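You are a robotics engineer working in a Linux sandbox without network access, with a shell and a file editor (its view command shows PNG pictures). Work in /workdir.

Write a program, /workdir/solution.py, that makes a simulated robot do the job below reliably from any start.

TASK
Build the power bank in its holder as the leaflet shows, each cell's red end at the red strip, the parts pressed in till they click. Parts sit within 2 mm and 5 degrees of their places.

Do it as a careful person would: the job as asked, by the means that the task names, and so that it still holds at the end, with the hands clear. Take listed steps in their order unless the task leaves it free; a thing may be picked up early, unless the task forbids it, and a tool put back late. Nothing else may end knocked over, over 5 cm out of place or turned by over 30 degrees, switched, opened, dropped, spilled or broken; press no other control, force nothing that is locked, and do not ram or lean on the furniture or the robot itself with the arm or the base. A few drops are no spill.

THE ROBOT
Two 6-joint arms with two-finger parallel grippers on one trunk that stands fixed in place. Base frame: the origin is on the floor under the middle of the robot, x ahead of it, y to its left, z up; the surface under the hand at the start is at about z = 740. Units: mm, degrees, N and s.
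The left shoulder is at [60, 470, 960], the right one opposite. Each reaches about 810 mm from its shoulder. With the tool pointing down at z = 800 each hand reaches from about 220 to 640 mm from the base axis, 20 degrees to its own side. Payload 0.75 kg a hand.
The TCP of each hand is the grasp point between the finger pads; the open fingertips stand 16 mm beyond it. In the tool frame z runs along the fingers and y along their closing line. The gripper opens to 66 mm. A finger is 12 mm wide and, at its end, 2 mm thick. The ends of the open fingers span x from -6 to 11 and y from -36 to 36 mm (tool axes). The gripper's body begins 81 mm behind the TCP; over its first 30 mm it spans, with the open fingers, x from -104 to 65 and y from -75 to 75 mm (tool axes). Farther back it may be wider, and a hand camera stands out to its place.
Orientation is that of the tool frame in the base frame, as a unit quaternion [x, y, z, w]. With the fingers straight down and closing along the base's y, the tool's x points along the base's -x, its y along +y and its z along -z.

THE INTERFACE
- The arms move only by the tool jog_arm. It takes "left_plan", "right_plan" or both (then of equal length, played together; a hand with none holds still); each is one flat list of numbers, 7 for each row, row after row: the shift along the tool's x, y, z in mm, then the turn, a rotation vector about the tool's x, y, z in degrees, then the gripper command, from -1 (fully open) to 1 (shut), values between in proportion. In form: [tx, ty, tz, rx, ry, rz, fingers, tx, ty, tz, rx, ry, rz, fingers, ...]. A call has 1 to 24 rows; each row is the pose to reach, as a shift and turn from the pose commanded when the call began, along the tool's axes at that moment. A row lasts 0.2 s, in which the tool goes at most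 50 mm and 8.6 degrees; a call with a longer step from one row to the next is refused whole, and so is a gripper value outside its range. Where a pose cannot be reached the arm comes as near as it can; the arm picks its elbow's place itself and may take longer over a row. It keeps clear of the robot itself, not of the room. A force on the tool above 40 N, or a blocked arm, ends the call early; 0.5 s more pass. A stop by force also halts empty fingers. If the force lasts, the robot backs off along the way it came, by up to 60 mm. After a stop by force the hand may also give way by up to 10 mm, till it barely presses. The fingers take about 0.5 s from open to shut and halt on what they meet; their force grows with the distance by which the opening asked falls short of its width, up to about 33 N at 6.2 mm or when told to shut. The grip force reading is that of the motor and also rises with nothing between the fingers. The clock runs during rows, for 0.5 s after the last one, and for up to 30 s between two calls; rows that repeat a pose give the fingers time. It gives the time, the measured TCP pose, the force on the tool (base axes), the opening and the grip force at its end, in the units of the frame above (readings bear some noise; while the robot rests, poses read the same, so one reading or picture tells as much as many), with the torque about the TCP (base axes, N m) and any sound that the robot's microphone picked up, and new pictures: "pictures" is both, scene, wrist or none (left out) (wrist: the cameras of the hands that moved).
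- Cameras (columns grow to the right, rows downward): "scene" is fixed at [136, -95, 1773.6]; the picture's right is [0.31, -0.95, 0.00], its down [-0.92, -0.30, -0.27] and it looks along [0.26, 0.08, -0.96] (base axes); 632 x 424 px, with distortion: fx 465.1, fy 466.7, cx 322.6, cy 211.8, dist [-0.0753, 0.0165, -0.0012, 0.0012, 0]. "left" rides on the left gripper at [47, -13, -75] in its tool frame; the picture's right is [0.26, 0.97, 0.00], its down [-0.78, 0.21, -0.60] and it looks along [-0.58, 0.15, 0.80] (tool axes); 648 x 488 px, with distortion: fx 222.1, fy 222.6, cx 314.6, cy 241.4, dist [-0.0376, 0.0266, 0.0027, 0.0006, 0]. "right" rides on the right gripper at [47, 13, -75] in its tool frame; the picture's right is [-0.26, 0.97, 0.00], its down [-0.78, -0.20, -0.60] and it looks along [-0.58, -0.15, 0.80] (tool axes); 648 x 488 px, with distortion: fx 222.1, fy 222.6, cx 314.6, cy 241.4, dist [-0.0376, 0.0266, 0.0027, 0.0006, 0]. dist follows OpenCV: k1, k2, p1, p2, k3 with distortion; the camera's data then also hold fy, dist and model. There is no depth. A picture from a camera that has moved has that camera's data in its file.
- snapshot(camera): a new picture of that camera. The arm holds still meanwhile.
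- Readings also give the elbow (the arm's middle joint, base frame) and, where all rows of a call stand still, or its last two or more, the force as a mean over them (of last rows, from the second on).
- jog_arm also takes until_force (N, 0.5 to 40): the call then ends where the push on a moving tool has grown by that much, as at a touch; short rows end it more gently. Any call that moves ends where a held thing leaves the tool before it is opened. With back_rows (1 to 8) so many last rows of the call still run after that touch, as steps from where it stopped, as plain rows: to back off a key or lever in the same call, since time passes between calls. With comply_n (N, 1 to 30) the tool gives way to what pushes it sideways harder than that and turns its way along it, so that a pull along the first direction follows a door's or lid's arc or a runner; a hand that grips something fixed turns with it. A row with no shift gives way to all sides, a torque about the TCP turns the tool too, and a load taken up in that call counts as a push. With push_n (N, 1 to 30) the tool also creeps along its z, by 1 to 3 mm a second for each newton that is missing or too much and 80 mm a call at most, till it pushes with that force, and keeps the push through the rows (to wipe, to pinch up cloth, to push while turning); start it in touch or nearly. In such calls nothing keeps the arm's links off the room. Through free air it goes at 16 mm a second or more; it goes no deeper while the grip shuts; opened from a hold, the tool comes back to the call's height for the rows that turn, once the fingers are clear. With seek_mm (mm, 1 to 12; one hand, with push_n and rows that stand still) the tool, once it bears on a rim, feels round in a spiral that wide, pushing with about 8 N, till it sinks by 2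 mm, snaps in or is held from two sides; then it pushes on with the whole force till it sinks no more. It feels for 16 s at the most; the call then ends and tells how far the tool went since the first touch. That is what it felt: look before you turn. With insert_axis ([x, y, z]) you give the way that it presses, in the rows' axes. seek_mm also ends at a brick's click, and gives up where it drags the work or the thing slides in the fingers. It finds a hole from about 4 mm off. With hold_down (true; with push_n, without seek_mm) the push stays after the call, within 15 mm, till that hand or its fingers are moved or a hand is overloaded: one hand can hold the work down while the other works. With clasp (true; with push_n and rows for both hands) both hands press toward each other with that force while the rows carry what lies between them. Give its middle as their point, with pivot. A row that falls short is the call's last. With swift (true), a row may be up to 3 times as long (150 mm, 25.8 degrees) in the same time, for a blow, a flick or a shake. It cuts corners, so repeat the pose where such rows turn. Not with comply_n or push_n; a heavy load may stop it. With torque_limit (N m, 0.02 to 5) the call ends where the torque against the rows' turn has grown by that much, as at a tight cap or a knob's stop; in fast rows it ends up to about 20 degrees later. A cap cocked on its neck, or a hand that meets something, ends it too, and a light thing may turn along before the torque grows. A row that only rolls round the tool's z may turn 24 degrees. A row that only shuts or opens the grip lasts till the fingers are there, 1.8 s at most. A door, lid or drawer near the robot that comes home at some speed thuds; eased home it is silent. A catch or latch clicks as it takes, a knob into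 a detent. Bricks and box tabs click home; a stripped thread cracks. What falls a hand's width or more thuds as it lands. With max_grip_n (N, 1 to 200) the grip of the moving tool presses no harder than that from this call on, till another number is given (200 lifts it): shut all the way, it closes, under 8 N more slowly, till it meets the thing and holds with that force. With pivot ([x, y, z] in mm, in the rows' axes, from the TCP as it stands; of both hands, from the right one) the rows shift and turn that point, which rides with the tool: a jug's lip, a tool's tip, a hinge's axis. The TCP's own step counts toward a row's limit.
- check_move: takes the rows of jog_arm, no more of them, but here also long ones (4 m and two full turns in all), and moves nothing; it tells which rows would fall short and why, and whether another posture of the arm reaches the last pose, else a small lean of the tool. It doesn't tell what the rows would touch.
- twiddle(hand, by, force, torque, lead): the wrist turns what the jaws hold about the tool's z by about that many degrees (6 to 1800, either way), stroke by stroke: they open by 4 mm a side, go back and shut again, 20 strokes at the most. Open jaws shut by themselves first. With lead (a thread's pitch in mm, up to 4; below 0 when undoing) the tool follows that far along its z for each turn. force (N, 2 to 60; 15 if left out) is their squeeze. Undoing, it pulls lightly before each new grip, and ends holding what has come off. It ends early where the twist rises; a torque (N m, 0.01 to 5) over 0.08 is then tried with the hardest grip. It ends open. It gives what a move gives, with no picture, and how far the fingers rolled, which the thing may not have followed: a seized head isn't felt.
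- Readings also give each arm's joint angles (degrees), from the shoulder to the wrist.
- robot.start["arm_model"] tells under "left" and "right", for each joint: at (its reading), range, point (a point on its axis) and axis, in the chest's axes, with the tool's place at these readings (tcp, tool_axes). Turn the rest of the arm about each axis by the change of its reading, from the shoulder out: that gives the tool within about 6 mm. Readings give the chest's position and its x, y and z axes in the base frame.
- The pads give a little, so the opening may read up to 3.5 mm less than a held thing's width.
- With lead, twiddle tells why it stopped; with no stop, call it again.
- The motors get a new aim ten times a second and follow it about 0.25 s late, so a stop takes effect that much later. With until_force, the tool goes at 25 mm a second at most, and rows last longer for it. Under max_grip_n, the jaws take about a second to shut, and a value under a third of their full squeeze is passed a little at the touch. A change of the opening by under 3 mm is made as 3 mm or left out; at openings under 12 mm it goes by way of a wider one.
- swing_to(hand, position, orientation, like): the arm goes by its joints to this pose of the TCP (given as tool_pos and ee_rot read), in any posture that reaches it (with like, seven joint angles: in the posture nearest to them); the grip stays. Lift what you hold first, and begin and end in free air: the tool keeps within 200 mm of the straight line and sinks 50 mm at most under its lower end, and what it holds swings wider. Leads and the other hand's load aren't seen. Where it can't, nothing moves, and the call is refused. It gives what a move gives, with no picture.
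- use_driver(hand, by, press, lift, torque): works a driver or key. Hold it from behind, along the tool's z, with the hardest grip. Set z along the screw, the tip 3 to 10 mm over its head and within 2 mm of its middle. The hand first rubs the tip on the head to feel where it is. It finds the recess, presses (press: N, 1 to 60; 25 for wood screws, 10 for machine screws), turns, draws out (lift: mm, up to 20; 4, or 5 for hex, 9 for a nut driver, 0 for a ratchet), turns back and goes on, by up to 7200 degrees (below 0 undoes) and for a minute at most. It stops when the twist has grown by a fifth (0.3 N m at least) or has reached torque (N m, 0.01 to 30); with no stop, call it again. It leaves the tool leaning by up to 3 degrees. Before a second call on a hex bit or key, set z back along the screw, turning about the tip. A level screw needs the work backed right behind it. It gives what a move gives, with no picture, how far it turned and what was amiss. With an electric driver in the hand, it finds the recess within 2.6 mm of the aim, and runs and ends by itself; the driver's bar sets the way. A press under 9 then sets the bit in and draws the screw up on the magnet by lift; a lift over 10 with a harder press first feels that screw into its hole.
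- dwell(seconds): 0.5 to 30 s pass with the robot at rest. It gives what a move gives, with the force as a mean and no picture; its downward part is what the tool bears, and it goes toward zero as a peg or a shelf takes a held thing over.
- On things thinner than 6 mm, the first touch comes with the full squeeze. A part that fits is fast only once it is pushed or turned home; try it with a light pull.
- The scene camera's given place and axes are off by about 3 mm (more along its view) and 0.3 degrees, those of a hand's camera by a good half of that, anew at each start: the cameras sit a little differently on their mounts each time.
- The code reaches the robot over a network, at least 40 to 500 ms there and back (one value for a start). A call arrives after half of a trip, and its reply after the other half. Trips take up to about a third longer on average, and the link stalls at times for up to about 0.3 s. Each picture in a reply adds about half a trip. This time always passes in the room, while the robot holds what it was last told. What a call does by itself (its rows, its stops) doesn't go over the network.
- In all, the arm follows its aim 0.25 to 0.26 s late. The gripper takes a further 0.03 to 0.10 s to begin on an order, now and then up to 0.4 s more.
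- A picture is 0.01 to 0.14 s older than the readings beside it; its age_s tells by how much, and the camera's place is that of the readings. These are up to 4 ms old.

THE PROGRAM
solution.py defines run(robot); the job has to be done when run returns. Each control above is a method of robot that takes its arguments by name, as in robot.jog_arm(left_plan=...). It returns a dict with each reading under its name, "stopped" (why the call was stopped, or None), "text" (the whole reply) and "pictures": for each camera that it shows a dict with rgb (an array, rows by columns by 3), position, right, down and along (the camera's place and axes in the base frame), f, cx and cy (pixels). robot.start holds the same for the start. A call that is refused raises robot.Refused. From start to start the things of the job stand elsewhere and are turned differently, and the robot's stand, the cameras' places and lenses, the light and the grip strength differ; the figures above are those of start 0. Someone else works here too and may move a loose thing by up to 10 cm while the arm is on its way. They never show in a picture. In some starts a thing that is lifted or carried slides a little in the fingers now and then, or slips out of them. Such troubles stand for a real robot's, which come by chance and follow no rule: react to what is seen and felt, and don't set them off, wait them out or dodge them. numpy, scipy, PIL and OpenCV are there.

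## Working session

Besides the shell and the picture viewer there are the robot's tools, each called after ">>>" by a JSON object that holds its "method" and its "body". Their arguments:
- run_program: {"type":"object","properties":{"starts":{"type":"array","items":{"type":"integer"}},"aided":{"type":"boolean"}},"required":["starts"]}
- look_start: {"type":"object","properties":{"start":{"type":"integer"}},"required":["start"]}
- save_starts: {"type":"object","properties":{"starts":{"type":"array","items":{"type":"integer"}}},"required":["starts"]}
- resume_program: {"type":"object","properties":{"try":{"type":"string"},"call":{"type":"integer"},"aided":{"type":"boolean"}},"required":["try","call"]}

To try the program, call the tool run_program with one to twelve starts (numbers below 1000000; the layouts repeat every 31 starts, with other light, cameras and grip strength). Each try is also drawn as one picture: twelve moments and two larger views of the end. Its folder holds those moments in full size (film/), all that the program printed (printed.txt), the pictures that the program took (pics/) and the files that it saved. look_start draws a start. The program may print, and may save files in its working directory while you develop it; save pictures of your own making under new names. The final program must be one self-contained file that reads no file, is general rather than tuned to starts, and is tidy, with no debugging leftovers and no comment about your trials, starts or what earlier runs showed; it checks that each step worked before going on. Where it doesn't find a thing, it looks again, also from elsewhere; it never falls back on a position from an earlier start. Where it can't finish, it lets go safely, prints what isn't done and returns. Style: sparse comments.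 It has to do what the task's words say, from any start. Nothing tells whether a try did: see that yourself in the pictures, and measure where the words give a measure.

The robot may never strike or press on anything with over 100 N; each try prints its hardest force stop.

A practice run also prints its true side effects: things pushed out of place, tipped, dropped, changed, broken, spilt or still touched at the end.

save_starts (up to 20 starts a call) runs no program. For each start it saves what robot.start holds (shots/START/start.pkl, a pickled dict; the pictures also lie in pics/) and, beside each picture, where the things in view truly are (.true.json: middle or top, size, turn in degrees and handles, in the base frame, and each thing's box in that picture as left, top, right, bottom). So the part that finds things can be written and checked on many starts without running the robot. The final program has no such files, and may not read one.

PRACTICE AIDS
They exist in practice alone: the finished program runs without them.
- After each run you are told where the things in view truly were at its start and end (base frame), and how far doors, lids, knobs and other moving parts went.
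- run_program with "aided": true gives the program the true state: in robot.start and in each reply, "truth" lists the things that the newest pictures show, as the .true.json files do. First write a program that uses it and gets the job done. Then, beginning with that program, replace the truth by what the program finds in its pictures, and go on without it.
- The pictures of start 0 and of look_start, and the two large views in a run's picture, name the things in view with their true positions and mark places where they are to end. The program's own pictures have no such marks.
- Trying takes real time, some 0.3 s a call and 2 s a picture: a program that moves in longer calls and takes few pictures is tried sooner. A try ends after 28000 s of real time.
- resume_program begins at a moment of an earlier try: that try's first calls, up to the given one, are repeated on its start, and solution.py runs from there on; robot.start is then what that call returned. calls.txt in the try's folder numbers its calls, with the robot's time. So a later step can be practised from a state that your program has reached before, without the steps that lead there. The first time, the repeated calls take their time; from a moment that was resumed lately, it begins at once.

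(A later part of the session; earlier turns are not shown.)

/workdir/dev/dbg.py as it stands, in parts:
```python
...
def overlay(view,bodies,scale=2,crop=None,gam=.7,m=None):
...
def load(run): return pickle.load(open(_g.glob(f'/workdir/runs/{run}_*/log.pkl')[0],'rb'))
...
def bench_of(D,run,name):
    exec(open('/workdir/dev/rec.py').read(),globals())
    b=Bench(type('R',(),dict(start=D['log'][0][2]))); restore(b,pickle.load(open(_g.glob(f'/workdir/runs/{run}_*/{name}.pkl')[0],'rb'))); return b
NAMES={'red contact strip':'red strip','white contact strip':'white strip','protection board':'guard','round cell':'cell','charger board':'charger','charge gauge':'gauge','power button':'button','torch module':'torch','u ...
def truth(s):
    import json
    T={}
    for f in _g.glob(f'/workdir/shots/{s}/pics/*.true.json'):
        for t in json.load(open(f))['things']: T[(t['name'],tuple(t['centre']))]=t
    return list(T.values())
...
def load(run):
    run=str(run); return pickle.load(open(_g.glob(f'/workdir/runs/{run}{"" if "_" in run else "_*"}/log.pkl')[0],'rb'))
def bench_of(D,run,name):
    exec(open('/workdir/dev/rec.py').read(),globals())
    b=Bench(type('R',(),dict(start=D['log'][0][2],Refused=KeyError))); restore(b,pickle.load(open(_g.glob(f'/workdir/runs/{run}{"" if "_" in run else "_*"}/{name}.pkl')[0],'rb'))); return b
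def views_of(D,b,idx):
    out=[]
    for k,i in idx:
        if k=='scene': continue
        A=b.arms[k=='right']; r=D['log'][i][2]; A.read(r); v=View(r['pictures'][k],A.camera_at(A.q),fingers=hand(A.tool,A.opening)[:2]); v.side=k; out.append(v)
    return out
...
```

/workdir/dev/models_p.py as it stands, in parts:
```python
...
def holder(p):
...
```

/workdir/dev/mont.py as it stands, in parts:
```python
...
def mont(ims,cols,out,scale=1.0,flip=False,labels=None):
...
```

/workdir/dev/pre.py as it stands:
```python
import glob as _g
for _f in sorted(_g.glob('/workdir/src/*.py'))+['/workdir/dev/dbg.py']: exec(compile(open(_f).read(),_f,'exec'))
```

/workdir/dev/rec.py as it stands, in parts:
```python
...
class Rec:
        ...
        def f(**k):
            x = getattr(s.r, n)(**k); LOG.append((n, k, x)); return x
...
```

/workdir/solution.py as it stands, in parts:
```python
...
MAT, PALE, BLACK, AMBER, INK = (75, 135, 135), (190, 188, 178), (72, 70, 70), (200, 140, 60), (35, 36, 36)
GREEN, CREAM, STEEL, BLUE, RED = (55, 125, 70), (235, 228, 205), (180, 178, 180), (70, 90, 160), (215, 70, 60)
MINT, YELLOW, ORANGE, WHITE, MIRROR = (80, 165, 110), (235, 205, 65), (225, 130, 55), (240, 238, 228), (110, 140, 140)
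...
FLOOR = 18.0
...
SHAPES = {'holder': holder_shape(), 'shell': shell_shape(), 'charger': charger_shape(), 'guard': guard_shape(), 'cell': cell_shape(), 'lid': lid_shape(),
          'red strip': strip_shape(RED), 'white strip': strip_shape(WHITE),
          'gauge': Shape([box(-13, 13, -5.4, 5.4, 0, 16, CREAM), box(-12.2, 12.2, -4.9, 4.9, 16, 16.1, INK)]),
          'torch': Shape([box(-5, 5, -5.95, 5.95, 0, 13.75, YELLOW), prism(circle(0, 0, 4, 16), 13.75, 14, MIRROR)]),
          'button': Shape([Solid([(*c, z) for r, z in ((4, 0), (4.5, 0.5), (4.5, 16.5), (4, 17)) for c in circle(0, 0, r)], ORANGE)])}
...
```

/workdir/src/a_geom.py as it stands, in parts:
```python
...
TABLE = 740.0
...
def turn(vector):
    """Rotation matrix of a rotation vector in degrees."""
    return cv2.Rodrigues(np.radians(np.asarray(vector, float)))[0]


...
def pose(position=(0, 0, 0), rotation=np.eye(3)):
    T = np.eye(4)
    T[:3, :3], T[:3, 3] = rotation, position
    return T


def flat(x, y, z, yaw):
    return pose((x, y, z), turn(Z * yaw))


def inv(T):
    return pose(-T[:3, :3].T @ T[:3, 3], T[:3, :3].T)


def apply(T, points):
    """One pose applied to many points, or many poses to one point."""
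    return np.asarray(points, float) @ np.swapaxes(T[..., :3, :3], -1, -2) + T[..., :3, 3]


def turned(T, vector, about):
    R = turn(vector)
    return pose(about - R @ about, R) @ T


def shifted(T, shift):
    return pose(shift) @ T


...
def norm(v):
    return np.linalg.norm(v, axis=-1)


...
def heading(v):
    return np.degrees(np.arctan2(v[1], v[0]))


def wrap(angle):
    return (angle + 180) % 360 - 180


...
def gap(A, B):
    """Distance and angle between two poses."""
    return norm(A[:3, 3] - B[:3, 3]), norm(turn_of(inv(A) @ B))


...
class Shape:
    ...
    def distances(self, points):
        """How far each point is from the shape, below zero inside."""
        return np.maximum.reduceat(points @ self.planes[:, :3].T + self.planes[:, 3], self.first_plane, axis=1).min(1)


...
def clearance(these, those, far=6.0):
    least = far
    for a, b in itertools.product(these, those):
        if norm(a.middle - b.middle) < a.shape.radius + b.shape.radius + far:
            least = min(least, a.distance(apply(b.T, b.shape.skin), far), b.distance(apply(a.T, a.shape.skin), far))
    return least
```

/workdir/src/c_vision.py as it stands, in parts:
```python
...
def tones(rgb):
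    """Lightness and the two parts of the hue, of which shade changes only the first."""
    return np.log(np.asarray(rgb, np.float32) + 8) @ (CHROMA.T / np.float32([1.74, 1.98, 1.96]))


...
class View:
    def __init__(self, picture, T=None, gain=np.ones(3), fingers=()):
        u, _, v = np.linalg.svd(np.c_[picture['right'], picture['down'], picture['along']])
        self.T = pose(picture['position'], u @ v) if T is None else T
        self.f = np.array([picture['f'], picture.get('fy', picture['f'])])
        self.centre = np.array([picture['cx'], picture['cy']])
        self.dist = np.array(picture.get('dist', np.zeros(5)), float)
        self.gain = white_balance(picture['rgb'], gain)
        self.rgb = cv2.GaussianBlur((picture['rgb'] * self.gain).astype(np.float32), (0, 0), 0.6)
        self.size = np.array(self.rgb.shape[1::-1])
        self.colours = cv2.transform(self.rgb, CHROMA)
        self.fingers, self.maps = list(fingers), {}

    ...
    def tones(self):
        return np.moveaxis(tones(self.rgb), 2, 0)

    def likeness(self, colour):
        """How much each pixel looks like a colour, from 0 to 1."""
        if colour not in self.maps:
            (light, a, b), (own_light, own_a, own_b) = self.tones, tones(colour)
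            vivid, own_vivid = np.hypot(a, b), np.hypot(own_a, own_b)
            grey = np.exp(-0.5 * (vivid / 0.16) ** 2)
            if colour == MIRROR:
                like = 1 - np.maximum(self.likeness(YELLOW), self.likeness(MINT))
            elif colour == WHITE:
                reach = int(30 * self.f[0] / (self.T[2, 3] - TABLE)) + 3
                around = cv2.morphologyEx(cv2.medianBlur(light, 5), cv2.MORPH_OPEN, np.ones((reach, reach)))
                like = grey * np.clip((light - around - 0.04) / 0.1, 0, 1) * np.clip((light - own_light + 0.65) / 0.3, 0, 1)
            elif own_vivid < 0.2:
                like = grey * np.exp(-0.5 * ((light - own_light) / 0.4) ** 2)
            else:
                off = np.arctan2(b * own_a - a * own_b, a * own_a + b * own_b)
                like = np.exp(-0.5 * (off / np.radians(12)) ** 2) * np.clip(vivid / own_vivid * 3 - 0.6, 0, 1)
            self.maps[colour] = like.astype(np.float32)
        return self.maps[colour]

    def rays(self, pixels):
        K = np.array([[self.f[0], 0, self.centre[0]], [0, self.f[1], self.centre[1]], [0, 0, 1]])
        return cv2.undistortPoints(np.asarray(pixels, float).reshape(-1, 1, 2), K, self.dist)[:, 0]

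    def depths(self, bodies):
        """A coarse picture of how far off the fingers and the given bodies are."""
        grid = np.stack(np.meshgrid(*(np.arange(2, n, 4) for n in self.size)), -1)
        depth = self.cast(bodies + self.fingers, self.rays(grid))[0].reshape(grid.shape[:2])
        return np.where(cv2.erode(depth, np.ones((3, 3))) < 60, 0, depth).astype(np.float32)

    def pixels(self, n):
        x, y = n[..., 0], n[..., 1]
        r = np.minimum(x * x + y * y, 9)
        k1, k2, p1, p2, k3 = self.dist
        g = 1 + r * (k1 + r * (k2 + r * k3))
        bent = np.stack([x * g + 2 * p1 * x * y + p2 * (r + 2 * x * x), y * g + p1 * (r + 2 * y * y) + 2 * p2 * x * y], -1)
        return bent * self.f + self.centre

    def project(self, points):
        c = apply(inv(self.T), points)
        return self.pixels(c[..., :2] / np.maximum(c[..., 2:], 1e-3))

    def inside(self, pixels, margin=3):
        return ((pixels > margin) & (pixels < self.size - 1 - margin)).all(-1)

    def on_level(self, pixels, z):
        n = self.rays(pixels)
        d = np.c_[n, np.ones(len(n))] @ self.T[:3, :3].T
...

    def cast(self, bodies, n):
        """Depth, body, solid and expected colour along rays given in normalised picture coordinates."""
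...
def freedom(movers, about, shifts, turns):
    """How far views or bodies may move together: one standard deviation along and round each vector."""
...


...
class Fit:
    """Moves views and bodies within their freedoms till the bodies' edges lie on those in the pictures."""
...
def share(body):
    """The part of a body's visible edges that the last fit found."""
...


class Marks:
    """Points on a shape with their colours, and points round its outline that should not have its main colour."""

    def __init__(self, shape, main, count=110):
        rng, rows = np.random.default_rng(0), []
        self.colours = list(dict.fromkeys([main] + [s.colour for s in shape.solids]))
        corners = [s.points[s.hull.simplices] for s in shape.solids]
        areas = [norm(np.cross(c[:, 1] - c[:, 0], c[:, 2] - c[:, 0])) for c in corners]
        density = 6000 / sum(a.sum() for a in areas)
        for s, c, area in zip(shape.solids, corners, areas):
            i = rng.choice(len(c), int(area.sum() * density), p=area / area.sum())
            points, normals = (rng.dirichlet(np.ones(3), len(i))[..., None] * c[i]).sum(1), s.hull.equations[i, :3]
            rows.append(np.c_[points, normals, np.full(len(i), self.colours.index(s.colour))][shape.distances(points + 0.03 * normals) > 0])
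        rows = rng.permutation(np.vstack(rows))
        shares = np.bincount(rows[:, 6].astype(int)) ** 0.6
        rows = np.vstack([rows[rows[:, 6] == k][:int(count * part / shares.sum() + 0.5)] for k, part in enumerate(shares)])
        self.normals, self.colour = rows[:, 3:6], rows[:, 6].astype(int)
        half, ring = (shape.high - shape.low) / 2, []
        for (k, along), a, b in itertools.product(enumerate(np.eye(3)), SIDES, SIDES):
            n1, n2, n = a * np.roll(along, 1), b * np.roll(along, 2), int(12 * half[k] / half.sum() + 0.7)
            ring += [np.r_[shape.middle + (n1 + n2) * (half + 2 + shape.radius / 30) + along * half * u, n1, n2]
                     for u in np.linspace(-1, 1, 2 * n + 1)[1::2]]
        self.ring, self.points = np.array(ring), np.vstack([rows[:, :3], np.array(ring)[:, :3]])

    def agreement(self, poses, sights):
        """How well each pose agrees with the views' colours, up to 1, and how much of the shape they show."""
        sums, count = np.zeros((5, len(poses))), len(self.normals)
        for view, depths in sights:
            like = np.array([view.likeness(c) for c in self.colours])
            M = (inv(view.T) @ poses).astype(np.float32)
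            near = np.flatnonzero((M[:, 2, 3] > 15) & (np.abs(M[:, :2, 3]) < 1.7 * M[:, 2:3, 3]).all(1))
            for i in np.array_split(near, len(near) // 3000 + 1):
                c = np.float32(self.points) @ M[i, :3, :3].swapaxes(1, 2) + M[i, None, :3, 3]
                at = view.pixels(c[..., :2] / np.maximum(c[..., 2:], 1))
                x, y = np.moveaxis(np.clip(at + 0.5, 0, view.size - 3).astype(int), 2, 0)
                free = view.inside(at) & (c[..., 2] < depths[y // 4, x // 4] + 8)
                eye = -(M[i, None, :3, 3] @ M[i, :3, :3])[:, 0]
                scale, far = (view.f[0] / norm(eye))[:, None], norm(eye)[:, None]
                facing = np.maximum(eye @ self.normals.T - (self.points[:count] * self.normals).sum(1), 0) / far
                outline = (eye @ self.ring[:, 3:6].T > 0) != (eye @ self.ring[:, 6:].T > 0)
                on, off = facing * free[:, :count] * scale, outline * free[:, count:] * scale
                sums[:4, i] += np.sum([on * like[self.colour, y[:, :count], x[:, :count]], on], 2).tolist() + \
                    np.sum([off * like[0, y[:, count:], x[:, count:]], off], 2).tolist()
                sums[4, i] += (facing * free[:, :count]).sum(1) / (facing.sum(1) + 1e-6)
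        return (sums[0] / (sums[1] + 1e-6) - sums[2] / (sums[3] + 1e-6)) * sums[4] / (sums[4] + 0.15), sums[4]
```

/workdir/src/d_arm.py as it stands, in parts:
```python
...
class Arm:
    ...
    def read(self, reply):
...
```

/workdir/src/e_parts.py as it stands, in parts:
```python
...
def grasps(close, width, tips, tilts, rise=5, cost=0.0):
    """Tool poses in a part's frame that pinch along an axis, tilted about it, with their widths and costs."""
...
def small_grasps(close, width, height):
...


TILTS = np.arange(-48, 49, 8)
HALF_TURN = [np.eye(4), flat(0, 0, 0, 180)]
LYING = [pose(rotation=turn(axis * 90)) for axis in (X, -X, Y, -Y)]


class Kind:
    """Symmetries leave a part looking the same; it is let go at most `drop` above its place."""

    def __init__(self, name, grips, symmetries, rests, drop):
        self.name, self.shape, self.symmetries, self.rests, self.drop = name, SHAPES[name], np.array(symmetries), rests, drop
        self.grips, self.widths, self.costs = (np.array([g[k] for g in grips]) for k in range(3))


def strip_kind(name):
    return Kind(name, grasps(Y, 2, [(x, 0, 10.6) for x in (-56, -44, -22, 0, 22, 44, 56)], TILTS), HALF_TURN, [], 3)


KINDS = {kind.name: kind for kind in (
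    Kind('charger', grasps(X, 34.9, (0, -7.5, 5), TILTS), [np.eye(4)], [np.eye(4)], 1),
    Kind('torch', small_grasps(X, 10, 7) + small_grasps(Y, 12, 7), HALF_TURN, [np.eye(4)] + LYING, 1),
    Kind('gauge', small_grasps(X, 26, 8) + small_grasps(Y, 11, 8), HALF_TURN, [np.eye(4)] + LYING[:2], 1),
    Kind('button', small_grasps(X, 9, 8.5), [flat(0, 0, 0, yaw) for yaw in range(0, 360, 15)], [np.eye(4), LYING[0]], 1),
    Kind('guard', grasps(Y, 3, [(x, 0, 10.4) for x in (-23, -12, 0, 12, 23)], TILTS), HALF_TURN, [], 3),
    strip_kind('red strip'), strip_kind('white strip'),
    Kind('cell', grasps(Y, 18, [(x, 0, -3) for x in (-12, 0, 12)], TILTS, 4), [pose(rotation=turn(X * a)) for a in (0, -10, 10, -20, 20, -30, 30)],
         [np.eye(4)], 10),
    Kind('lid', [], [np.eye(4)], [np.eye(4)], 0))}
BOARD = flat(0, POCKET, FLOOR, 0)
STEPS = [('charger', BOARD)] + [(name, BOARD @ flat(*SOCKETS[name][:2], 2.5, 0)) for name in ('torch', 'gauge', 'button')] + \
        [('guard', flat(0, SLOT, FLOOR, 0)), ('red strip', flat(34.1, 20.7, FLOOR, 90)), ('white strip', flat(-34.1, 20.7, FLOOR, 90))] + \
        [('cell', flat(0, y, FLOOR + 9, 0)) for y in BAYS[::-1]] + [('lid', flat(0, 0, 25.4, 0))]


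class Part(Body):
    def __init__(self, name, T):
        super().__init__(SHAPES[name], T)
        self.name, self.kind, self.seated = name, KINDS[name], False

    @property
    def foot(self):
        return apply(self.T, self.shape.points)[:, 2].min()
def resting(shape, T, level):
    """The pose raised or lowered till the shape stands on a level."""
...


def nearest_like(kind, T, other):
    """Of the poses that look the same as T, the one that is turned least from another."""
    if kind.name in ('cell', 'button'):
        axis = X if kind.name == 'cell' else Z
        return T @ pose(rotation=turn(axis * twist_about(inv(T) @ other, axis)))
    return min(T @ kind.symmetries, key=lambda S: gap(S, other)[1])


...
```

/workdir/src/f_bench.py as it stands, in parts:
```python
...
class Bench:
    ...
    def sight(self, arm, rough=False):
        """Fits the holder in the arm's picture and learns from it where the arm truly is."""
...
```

View /workdir/v/a.png

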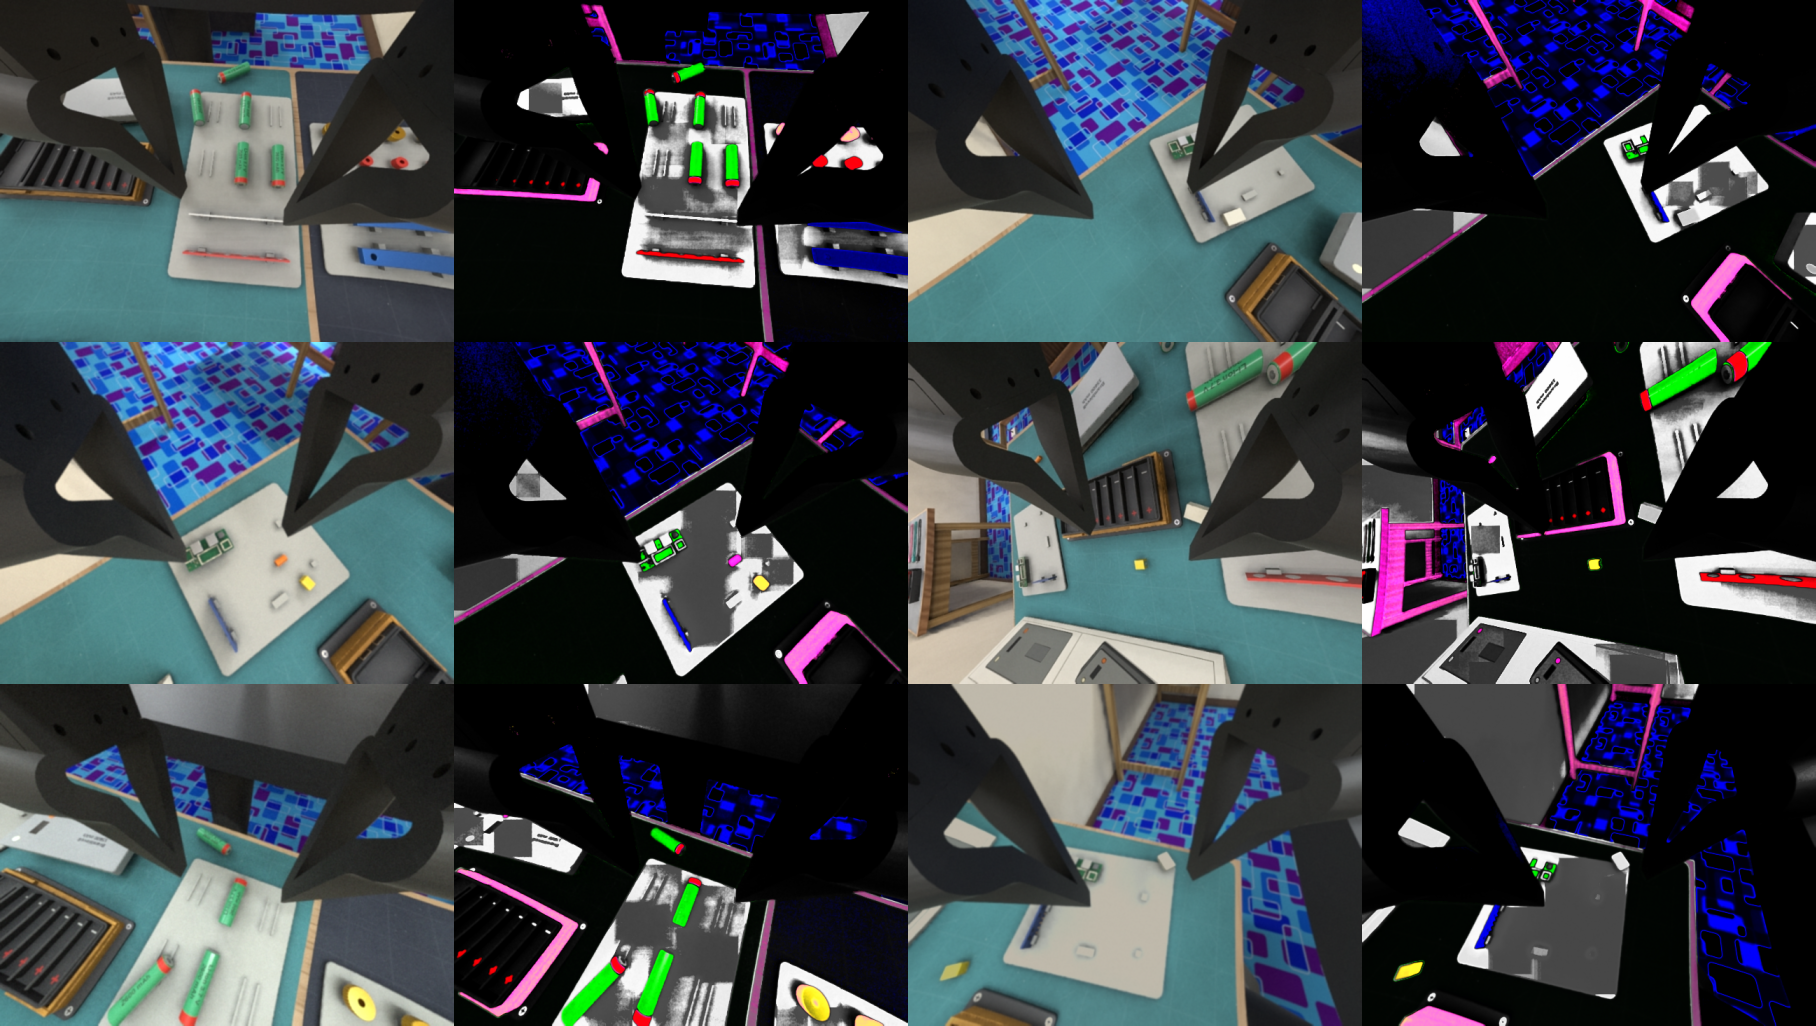

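```bash
cd /workdir && python - <<'E'
s=open('src/c_vision.py').read()
a=s.index("                reach = int(30 *"); b=s.index("            elif own_vivid < 0.2")
s=s[:a]+'''                pale, reach = self.likeness(PALE), (int(60 * self.f[0] / (self.T[2, 3] - TABLE)) + 3,) * 2
                around = (cv2.blur(pale * light, reach) + 0.1 * tones(PALE)[0]) / (cv2.blur(pale, reach) + 0.1)
                like = grey * (np.clip((light - around - 0.03) * 4, 0, 0.55) + np.clip(light - own_light + 1, 0, 0.45))
'''+s[b:]
s=s.replace("""    def agreement(self, poses, sights):""","""    def agreement(self, poses, views):""").replace("for view, depths in sights:","for view in views:").replace("depths[y // 4, x // 4]","view.depths[y // 4, x // 4]")
a=s.index("    def depths("); b=s.index("    def pixels(")
s=s[:a]+'''    def cover(self, bodies):
        """Makes a coarse picture of how far off the fingers and the given bodies are."""
        grid = np.stack(np.meshgrid(*(np.arange(2, n, 4) for n in self.size)), -1)
        self.depths = self.cast(bodies + self.fingers, self.rays(grid))[0].reshape(grid.shape[:2])

'''+s[b:]
s=s.replace("self.fingers, self.maps = list(fingers), {}","self.fingers, self.maps, self.depths = list(fingers), {}, None")
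s=s.replace("""                sums[:4, i] += np.sum([on * like[self.colour, y[:, :count], x[:, :count]], on], 2).tolist() + \\
                    np.sum([off * like[0, y[:, count:], x[:, count:]], off], 2).tolist()
""","""                sums[:2, i] += (on * like[self.colour, y[:, :count], x[:, :count]]).sum(1), on.sum(1)
                sums[2:4, i] += (off * like[0, y[:, count:], x[:, count:]]).sum(1), off.sum(1)
""")
open('src/c_vision.py','w').write(s)

s=open('src/e_parts.py').read()
a=s.index('TILTS = '); b=s.index('BOARD = ')
s=s[:a]+'''TILTS = np.arange(-48, 49, 8)
UPRIGHT, ON_FACE, ON_SIDE, UPSIDE_DOWN = (pose(rotation=turn(v)) for v in (0 * X, 90 * X, 90 * Y, 180 * X))
HALF_TURN = [UPRIGHT, flat(0, 0, 0, 180)]


class Kind:
    """A sort of thing: how it looks and may lie, the turns that leave it the same, and the ways to hold it."""

    def __init__(self, name, colour, lies=(UPRIGHT,), symmetries=(UPRIGHT,), grips=(), rests=0, drop=1, count=1):
        self.name, self.shape, self.marks, self.count = name, SHAPES[name], Marks(SHAPES[name], colour), count
        self.lies, self.symmetries, self.rests, self.drop = np.array(lies), np.array(symmetries), lies[:rests], drop
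        self.grips, self.widths, self.costs = (np.array([g[k] for g in grips]) for k in range(3))
        self.axis = {'cell': X, 'button': Z}.get(name)

    def likes(self, T, other):
        """The pose that looks the same as T and is turned least from another."""
        options = T @ self.symmetries
        if self.axis is not None:
            options = [S @ pose(rotation=turn(self.axis * twist_about(inv(S) @ other, self.axis))) for S in options]
        return min(options, key=lambda S: gap(S, other)[1])


def twist_about(T, axis):
    q = Rotation.from_matrix(T[:3, :3]).as_quat()
    return wrap(2 * np.degrees(np.arctan2(q[:3] @ axis, q[3])))


def plate(name, colour, thickness, places):
    return Kind(name, colour, (UPRIGHT, ON_FACE), HALF_TURN, grasps(Y, thickness, [(x, 0, 10.5) for x in places], TILTS), drop=3)


KINDS = {kind.name: kind for kind in (
    Kind('holder', AMBER), Kind('long tray', PALE), Kind('short tray', PALE), Kind('lid', STEEL),
    Kind('charger', GREEN, grips=grasps(X, 34.1, (0, -7.5, 5), TILTS), rests=1),
    Kind('cell', MINT, symmetries=[pose(rotation=turn(X * a)) for a in (0, -10, 10, -20, 20, -30, 30)],
         grips=grasps(Y, 18, [(x, 0, -3) for x in (-12, 0, 12)], TILTS, 4), rests=1, drop=10, count=6),
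    plate('red strip', RED, 2, (-56, -30, -15, 0, 15, 30, 56)), plate('white strip', WHITE, 2, (-56, -30, -15, 0, 15, 30, 56)),
    plate('guard', BLUE, 3, (-23, -12, 0, 12, 23)),
    Kind('torch', YELLOW, (UPRIGHT, ON_SIDE, ON_FACE, UPSIDE_DOWN), HALF_TURN, small_grasps(X, 10, 7) + small_grasps(Y, 12, 7), 3),
    Kind('button', ORANGE, (UPRIGHT, ON_FACE),
         [flat(0, 0, 0, yaw) @ end for yaw in range(0, 360, 15) for end in (UPRIGHT, shifted(UPSIDE_DOWN, 17 * Z))], small_grasps(X, 9, 8.5), 2),
    Kind('gauge', WHITE, (UPRIGHT, ON_FACE, ON_SIDE, UPSIDE_DOWN), HALF_TURN, small_grasps(X, 26, 8) + small_grasps(Y, 11, 8), 2))}
'''+s[b:]
s=s[:s.index('\n\ndef nearest_like')]
s=s.replace("self.name, self.kind, self.seated = name, KINDS[name], False","self.name, self.kind, self.seated, self.score = name, KINDS[name], False, 0")
s+='''

# ---------------------------------------------------------------- finding things in pictures

def borne(points, supports, level):
    """Which of the points have something right under them at a level."""
    p = np.c_[points[:, :2], np.full(len(points), level)]
    under = np.min([np.full(len(p), level - TABLE)] + [b.shape.distances(apply(inv(b.T), p)) for b in supports], 0)
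    return (under < 3) & (under > -3.5)


def candidates(kind, views, supports, region, limit):
    """Rough poses at which a thing's colours agree with the views, the best first."""
    shape, marks, poses = kind.shape, kind.marks, []
    step = np.clip(np.sort(shape.high - shape.low)[1] / 4, 3, 14)
    yaws = np.linspace(-180, 180, int(np.clip(6 * shape.radius / step, 12, 60)), endpoint=False)
    turns = np.array([flat(0, 0, 0, yaw) for yaw in yaws if 'tray' not in kind.name and kind.name != 'holder' or abs(yaw) < 50])
    pixels = [np.argwhere((v.likeness(marks.colours[0])[2::4, 2::4] > 0.35) & (v.depths > 90))[:, ::-1] * 4 + 2 for v in views]
    fill = np.array(list(itertools.product(*[range(-4, 5) if kind.name == 'holder' else range(-1, 2) if shape.radius < 12 else [0]] * 2)))
    levels = {TABLE} | {round(b.T[2, 3] + h) for b in supports for h in LEVELS.get(b.shape, [])}
    for lie, level in itertools.product(kind.lies, levels):
        T = resting(shape, lie, level + 20 * (kind.name == 'lid'))
        middle = apply(T, shape.middle)
        seeds = np.vstack([np.zeros((0, 3))] + [v.on_level(p, middle[2]) for v, p in zip(views, pixels) if len(p)])
        seeds = np.unique(np.rint(seeds[region(seeds), :2] / step), axis=0)
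        seeds = np.unique((seeds[:, None] + fill).reshape(-1, 2), axis=0) * step
        seeds = seeds[borne(seeds, supports, level)]
        found = np.tile(turns @ shifted(T, -middle * (1, 1, 0)), (len(seeds), 1, 1, 1))
        found[..., :2, 3] += seeds[:, None]
        poses.append(found.reshape(-1, 4, 4))
    poses, rng = np.concatenate(poses), np.random.default_rng(0)
    score = kind.sketch.agreement(poses, views)[0]
    poses = distinct(kind, poses[np.argsort(-score)[:1500]], 3 * limit)
    for size in (0.6, 0.35, 0.2) if len(poses) else ():
        steps = rng.normal(size=(60, 4)) * size * (step, step, 2.5, yaws[1] - yaws[0]) * (np.arange(60) > 0)[:, None]
        tried = np.array([[shifted(turned(T, Z * s[3], apply(T, shape.middle)), s[:3]) for s in steps] for T in poses])
        score = marks.agreement(tried.reshape(-1, 4, 4), views)[0].reshape(len(poses), -1)
        poses, score = tried[np.arange(len(poses)), score.argmax(1)], score.max(1)
        poses = poses[np.argsort(-score)]
    return distinct(kind, poses, limit)


def distinct(kind, poses, limit):
    """The first of the poses that differ from one another."""
    kept = []
    while len(poses) and len(kept) < limit:
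        kept.append(poses[0])
        near = norm(apply(poses, kind.shape.middle) - apply(poses[0], kind.shape.middle)) < max(6, kind.shape.radius / 3)
        same = (poses[0] @ kind.symmetries)[:, None, :3, :3]
        alike = (poses[:, :3, :3] * same).sum((2, 3)).max(0) > 1 + 2 * np.cos(np.radians(30))
        poses = poses[~(near & alike)]
    return np.array(kept)


def refine(part, views, others, size=3.0, reaches=(10, 5, 3)):
    """Fits a lying thing in several views and gives it a score."""
    lean = 2 * size if part.shape.radius < 40 or 'strip' in part.name else size / 4
    axes = np.diag([lean, lean, min(3 * size, 60 * size / part.shape.radius)])
    if part.kind.axis is not None:
        along = part.T[:3, :3] @ part.kind.axis
        axes = axes - np.outer(axes @ along, along)
    for body in others:
        body.fitted = False
    part.fitted = True
    seeing = [v for v in views if part.kind.marks.agreement(part.T[None], [v])[1][0] > 0.15]
    Fit([(v, [part] + others) for v in seeing],
        [freedom([part], part.middle, size, axes)] + [freedom([v], v.T[:3, 3], 0.002 * norm(v.T[:3, 3] - part.middle), 0.1) for v in seeing], reaches, 250)
    part.score = part.kind.marks.agreement(part.T[None], views)[0][0] + share(part) / 2
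'''
s=s.replace("self.name, self.shape, self.marks, self.count = name, SHAPES[name], Marks(SHAPES[name], colour), count","self.name, self.shape, self.count = name, SHAPES[name], count\n        self.marks, self.sketch = Marks(self.shape, colour, 140), Marks(self.shape, colour, 30)")
s=s.replace("BOARD = ","LEVELS = {SHAPES['long tray']: [6], SHAPES['short tray']: [6, 15], SHAPES['lid']: [13], SHAPES['shell']: [FLOOR, 26]}\nBOARD = ",1)
s=s.replace("""    Fit([(v, [part] + others) for v in seeing],
""","""    starts = [v.T for v in seeing]
    Fit([(v, [part] + others) for v in seeing],
""").replace("""    part.score = part.kind.marks.agreement(part.T[None], views)[0][0] + share(part) / 2
""","""    part.score = part.kind.marks.agreement(part.T[None], views)[0][0] + share(part) / 2
    for view, T in zip(seeing, starts):
        view.T = T
""")
open('src/e_parts.py','w').write(s)
s=open('src/c_vision.py').read().replace("def __init__(self, shape, main, count=110):","def __init__(self, shape, main, count):").replace("int(12 * half[k] / half.sum() + 0.7)","int(count / 10 * half[k] / half.sum() + 0.8)")
open('src/c_vision.py','w').write(s)
E
cat > /tmp/a9.py <<'E'
exec(open('/workdir/dev/pre.py').read())
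s=int(sys.argv[1]); D=load(f'019_start{s}'); b=bench_of(D,f'019_start{s}','a'); V=views_of(D,b,D['V'])
H=b.holder.T[:3,3]; tr=truth(s); red=[t for t in tr if 'red con' in t['name']][0]['centre']
d=H-(485 if red[0]<610 else 535, round((red[1]-250)/50)*50+15,740)
known=[b.holder,b.shell]
for name,kind in list(KINDS.items())[1:]:
    t=time.time()
    for v in V: v.cover(known)
    region=lambda p:(p[:,0]>240)&(p[:,0]<H[0]+205)&(p[:,1]>H[1]-460)&(p[:,1]<H[1]+(520 if name=='cell' else 340))
    C=candidates(kind,V,known,region,kind.count+2); t1=time.time()-t; out=[]
    for T in C:
        p=Part(name,T); a=kind.marks.agreement(T[None],V)[0][0]; refine(p,V,known); out.append((p,a))
    out.sort(key=lambda x:-x[0].score); n=0; txt=[]
    for p,a in out:
        e=min((norm(p.middle-d-x['centre']) for x in tr if NAMES.get(x['name'],'tray') in name),default=-1)
        free=clearance([p],known,1)>-4
        txt.append('%.2f/%.2f/%.2f e%.0f%s'%(a,p.score,share(p),e,'' if free else 'x'))
        if free and n<kind.count: known.append(p); n+=1
    print(name,'%.1f %.1f'%(t1,time.time()-t),' | '.join(txt))
E
python /tmp/a9.py 7 & python /tmp/a9.py 24 > /tmp/o24; wait; cat /tmp/o24
```

```text
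long tray 0.9 1.8 0.60/0.84/0.56 e50 | 0.48/0.64/0.38 e258 | 0.42/0.45/0.06 e91x
short tray 1.2 1.7 0.74/1.14/0.90 e1 | 0.63/0.87/0.53 e90 | 0.63/0.59/0.13 e59
lid 2.1 2.6 0.74/1.15/0.84 e2 | 0.70/1.01/0.66 e2 | 0.39/0.59/0.41 e278
charger 0.6 0.7 0.71/0.71/0.00 e40 | 0.70/0.70/0.00 e47 | 0.65/0.65/0.00 e30
cell 1.6 3.3 0.76/1.12/0.61 e3 | 0.78/1.06/0.50 e3 | 0.74/0.96/0.63 e3 | 0.80/0.95/0.33 e4 | 0.78/0.91/0.31 e2 | 0.75/0.88/0.36 e3 | 0.69/0.78/0.27 e7 | 0.68/0.70/0.17 e10
red strip 1.8 2.1 0.59/1.09/0.85 e0 | 0.54/0.95/0.76 e21 | 0.46/0.77/0.57 e45
white strip 37.5 37.9 0.56/0.87/0.67 e284 | 0.55/0.84/0.69 e562 | 0.58/0.76/0.48 e315
guard 4.3 4.5 0.47/0.78/0.73 e0 | 0.38/0.27/0.05 e309 | 0.50/0.16/0.08 e375
torch 9.3 9.6 0.88/1.30/0.90 e1 | 0.88/1.21/0.76 e2 | 0.87/1.12/0.71 e2
button 11.7 11.8 0.77/0.77/0.00 e282x | 0.76/0.76/0.00 e346x | 0.76/0.73/0.00 e290x
gauge 33.6 33.7 0.66/0.66/0.00 e229 | 0.66/0.66/0.00 e206 | 0.63/0.63/0.00 e228
long tray 1.0 2.0 0.52/0.76/0.54 e253 | 0.49/0.43/0.04 e29 | 0.39/0.39/0.02 e64x
short tray 0.9 1.5 0.75/1.16/0.94 e245 | 0.74/1.14/0.90 e2 | 0.69/0.63/0.03 e281
lid 2.1 2.5 0.78/1.22/0.87 e2 | 0.74/1.07/0.69 e2 | 0.42/0.45/0.18 e376
charger 0.7 0.8 0.73/0.73/0.00 e394x | 0.58/0.58/0.00 e373x | 0.55/0.53/0.00 e597
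cell 2.3 3.7 0.78/1.19/0.87 e4 | 0.83/1.17/0.77 e4x | 0.76/1.10/0.84 e4x | 0.81/1.04/0.61 e5 | 0.72/0.98/0.61 e6 | 0.75/0.96/0.50 e3x | 0.75/0.94/0.49 e10x | 0.67/0.72/0.19 e10x
red strip 1.8 2.1 0.42/0.91/0.86 e14 | 0.45/0.79/0.73 e43 | 0.40/0.36/0.10 e96
white strip 35.2 35.5 0.58/0.90/0.65 e361 | 0.62/0.89/0.67 e341 | 0.60/0.73/0.40 e171
guard 3.4 3.6 0.43/0.59/0.39 e2 | 0.62/0.41/0.12 e357 | 0.38/0.35/0.11 e352
torch 10.2 10.3 0.78/0.78/0.00 e367x | 0.75/0.75/0.00 e380 | 0.74/0.74/0.00 e367x
button 8.6 8.8 0.82/1.26/0.89 e2 | 0.73/0.81/0.53 e169 | 0.70/0.67/0.00 e301
gauge 33.9 34.0 0.61/0.61/0.00 e313x | 0.60/0.60/0.00 e333 | 0.66/0.51/0.36 e4
```

```bash
cd /workdir && python - <<'E'
s=open('src/c_vision.py').read()
s=s.replace("scale, far = (view.f[0] / norm(eye))[:, None], norm(eye)[:, None]","far = norm(eye)[:, None]")
s=s.replace("""                on, off = facing * free[:, :count] * scale, outline * free[:, count:] * scale
""","""                on, off = (w / (w.sum(1, keepdims=True) + 1e-6) * view.f[0] / far for w in (facing, outline))
                on, off = on * free[:, :count], off * free[:, count:]
""").replace("""                sums[4, i] += (facing * free[:, :count]).sum(1) / (facing.sum(1) + 1e-6)
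        return (sums[0] / (sums[1] + 1e-6) - sums[2] / (sums[3] + 1e-6)) * sums[4] / (sums[4] + 0.15), sums[4]
""","""        return sums[0] / (sums[1] + 0.15) - (sums[2] + 0.05) / (sums[3] + 0.1), sums[1]
""").replace("np.zeros((5, len(poses)))","np.zeros((4, len(poses)))")
open('src/c_vision.py','w').write(s)
s=open('src/e_parts.py').read()
a=s.index('def borne'); b=s.index('def candidates')
s=s[:a]+'''def borne(points, supports, level):
    """Which of the points have something right under them at a level, and room above."""
    def distances(z):
        p = np.c_[points, np.full(len(points), z)]
        return np.min([np.full(len(p), z - TABLE)] + [b.shape.distances(apply(inv(b.T), p)) for b in supports], 0)
    return (distances(level) < 3) & (distances(level + 3) > -2)


'''+s[b:]
s=s.replace("def candidates(kind, views, supports, region, limit):","def candidates(kind, lies, views, supports, region, limit):").replace("itertools.product(kind.lies, levels)","itertools.product(lies, levels)")
s=s.replace("""    pixels = [np.argwhere((v.likeness(marks.colours[0])[2::4, 2::4] > 0.35) & (v.depths > 90))[:, ::-1] * 4 + 2 for v in views]
""","""    pixels = [np.argwhere((v.likeness(marks.colours[0])[2::4, 2::4] > np.where(v.depths < 1e4, 0.65, 0.35)) & (v.depths > 60))[:, ::-1] * 4 + 2
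              for v in views]
""")
s=s.replace("""        found = np.tile(turns""","""        strength = np.mean([v.colour_at(marks.colours[0], np.c_[seeds, np.full(len(seeds), middle[2])]) for v in views], 0)
        seeds = seeds[np.argsort(-strength)[:900]]
        found = np.tile(turns""")
s=s.replace("""    turns = np.array([flat(0, 0, 0, yaw) for yaw in yaws if 'tray' not in kind.name and kind.name != 'holder' or abs(yaw) < 50])
""","""    turns = np.array([flat(0, 0, 0, yaw) for yaw in yaws if abs(yaw) <= kind.turn])
""").replace("drop=1, count=1):","drop=1, count=1, turn=180):").replace("self.name, self.shape, self.count = name, SHAPES[name], count","self.name, self.shape, self.count, self.turn = name, SHAPES[name], count, turn")
s=s.replace("Kind('holder', AMBER), Kind('long tray', PALE), Kind('short tray', PALE),","Kind('holder', AMBER, turn=30), Kind('long tray', PALE, turn=45), Kind('short tray', PALE, turn=60),").replace("TILTS), drop=3)","TILTS), drop=3, turn=90)")
open('src/e_parts.py','w').write(s)
s=open('src/c_vision.py').read()
s=s.replace("""    def rays(self, pixels):""",'''    def colour_at(self, colour, points):
        """The likeness where points show in the picture, or a middling one where they are out of sight."""
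        at = self.project(points)
        x, y = np.clip(at + 0.5, 0, self.size - 3).astype(int).T
        return np.where(self.inside(at) & (self.depths[y // 4, x // 4] > norm(points - self.T[:3, 3]) / 2), self.likeness(colour)[y, x], 0.3)

    def rays(self, pixels):''')
open('src/c_vision.py','w').write(s)
s=open('/tmp/a9.py').read().replace("candidates(kind,V,","candidates(kind,kind.lies[1:2] if kind.shape.radius<20 else kind.lies,V,")
s+='''
ims=[]
for v in V:
    for p in known: p.fitted=True
    ims.append(overlay(v,known+v.fingers,1))
mont(ims,4,f'v/s{s}.png',.75,True)
'''
open('/tmp/a9.py','w').write(s)
E
python /tmp/a9.py 7 & python /tmp/a9.py 24 > /tmp/o24; wait; cat /tmp/o24
```

```text
long tray 1.0 1.7 0.57/0.81/0.56 e50 | 0.44/0.61/0.41 e258 | 0.38/0.28/0.05 e93x
short tray 1.4 1.9 0.72/1.11/0.90 e1 | 0.59/0.80/0.41 e88 | 0.61/0.54/0.11 e41
lid 2.0 2.4 0.71/1.13/0.84 e2 | 0.68/0.99/0.66 e3 | 0.35/0.54/0.41 e278
charger 0.6 1.0 0.35/0.41/0.13 e8x | 0.37/0.40/0.18 e31x | 0.34/0.29/0.07 e525
cell 1.9 3.4 0.74/1.10/0.61 e3 | 0.76/1.04/0.50 e3 | 0.77/0.97/0.40 e4x | 0.74/0.93/0.42 e2x | 0.69/0.92/0.62 e3 | 0.71/0.84/0.36 e3 | 0.67/0.76/0.27 e7 | 0.66/0.75/0.22 e9x
red strip 0.9 1.2 0.55/1.06/0.85 e0 | 0.49/0.90/0.76 e21 | 0.43/0.74/0.57 e45
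white strip 6.4 6.7 0.49/0.88/0.68 e316 | 0.49/0.87/0.66 e286 | 0.51/0.73/0.55 e563
guard 2.5 3.0 0.37/0.69/0.72 e0 | 0.30/0.31/0.22 e8 | 0.57/0.04/0.02 e302
torch 0.8 1.0 0.82/1.27/0.90 e1 | 0.79/1.18/0.78 e1 | 0.78/0.91/0.63 e2
button 3.6 3.6 0.78/1.26/0.90 e1 | 0.72/0.72/0.00 e346x | 0.68/0.68/0.00 e287x
gauge 2.9 3.0 0.31/0.36/0.14 e495 | 0.28/0.30/0.12 e238x | 0.27/0.16/0.10 e272x
long tray 0.9 1.6 0.53/0.82/0.52 e243 | 0.44/0.45/0.05 e17 | 0.47/0.40/0.04 e29
short tray 1.2 1.4 0.70/1.11/0.89 e2 | 0.69/1.08/0.88 e246 | 0.63/0.58/0.09 e286
lid 2.3 2.5 0.75/1.22/0.92 e2 | 0.72/1.04/0.69 e2 | 0.37/0.50/0.31 e51x
charger 0.6 0.7 0.71/0.71/0.00 e48 | 0.68/0.68/0.00 e394x | 0.65/0.65/0.00 e28
cell 2.1 3.9 0.74/1.17/0.87 e4 | 0.81/1.17/0.79 e4 | 0.72/1.06/0.76 e3x | 0.72/1.04/0.78 e4 | 0.70/0.97/0.63 e6 | 0.73/0.94/0.53 e10 | 0.72/0.89/0.47 e5 | 0.62/0.77/0.36 e10x
red strip 1.0 1.1 0.41/0.84/0.96 e6 | 0.42/0.75/0.73 e42 | 0.41/0.40/0.13 e101
white strip 5.6 5.8 0.57/0.85/0.67 e341 | 0.53/0.85/0.65 e361 | 0.53/0.78/0.62 e320
guard 2.3 2.8 0.37/0.66/0.73 e2 | 0.32/0.59/0.62 e8 | 0.26/0.30/0.23 e9
torch 0.7 1.1 0.66/1.00/0.80 e3 | 0.57/0.96/0.83 e3 | 0.60/0.95/0.73 e4
button 3.4 3.6 0.79/1.23/0.89 e2 | 0.67/0.67/0.00 e309 | 0.66/0.63/0.00 e301
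gauge 2.6 2.8 0.49/0.92/0.88 e3 | 0.55/0.85/0.78 e3 | 0.55/0.84/0.78 e3
```

```bash
cd /workdir && cat > /tmp/a10.py <<'E'
exec(open('/workdir/dev/pre.py').read())
s=24; D=load(f'019_start{s}'); b=bench_of(D,f'019_start{s}','a'); V=views_of(D,b,D['V'])
H=b.holder.T[:3,3]; known=[b.holder,b.shell]
for v in V: v.cover(known)
region=lambda p:(p[:,0]>240)&(p[:,0]<H[0]+205)&(p[:,1]>H[1]-460)&(p[:,1]<H[1]+340)
for name,T in (('long tray',flat(512,297,738,0)),('charger',flat(558,-226,753,-19))):
    k=KINDS[name]; C=candidates(k,k.lies,V,known,region,3)
    for P_ in [T]+list(C): print(name,P_[:3,3],heading(P_[:3,0]).round(),np.array([k.marks.agreement(P_[None],[v]) for v in V])[...,0].T.ravel(),k.marks.agreement(P_[None],V)[0],k.sketch.agreement(P_[None],V)[0])
    print(k.marks.colours,np.bincount(k.marks.colour),len(k.marks.ring),len(k.sketch.ring))
E
python /tmp/a10.py
```

```text
long tray [512. 297. 738.] 0.0 [ 0.58  0.57  0.23  0.37 -0.5  -0.5  -0.5  -0.22  0.82  0.52  0.23  0.22  0.    0.    0.    0.03] [0.7] [0.66]
long tray [472.66 296.69 739.9 ] -5.0 [ 0.34  0.5   0.25  0.24 -0.5  -0.5  -0.5  -0.5   0.76  0.71  0.24  0.22  0.    0.    0.    0.  ] [0.53] [0.56]
long tray [ 498.42 -180.99  737.77] 32.0 [-0.39 -0.29 -0.5   0.13  0.31  0.35  0.35  0.34  0.02  0.05  0.    0.26  0.68  0.73  0.58  0.66] [0.47] [0.59]
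long tray [ 515.62 -161.61  739.35] -33.0 [-0.41 -0.19 -0.5   0.08  0.36  0.31  0.21  0.37  0.01  0.07  0.    0.21  0.85  0.68  0.64  0.76] [0.44] [0.45]
[(180, 179, 172)] [140] 60 12
charger [ 558. -226.  753.] -19.0 [-0.5  -0.5  -0.5  -0.23  0.34  0.04  0.29  0.26  0.    0.    0.    0.    0.98  0.13  0.61  0.77] [0.38] [0.43]
charger [ 521.79 -228.34  735.72] -78.0 [-0.5  -0.44 -0.5   0.14  0.33  0.25  0.3   0.27  0.    0.    0.    0.3   0.79  0.72  0.62  0.73] [0.39] [0.54]
charger [ 509.2  -230.97  733.92] 136.0 [-0.5  -0.5  -0.5   0.16  0.27  0.27  0.29  0.28  0.    0.    0.    0.29  0.65  0.83  0.62  0.72] [0.38] [0.55]
charger [459.02 263.38 739.97] -148.0 [ 0.31  0.28  0.28  0.21 -0.5  -0.5  -0.5  -0.5   0.8   0.95  0.78  0.43  0.    0.    0.    0.  ] [0.37] [0.61]
[(48, 112, 60), (80, 78, 80), (170, 170, 174), (215, 208, 185)] [71 10 30 28] 56 16
```

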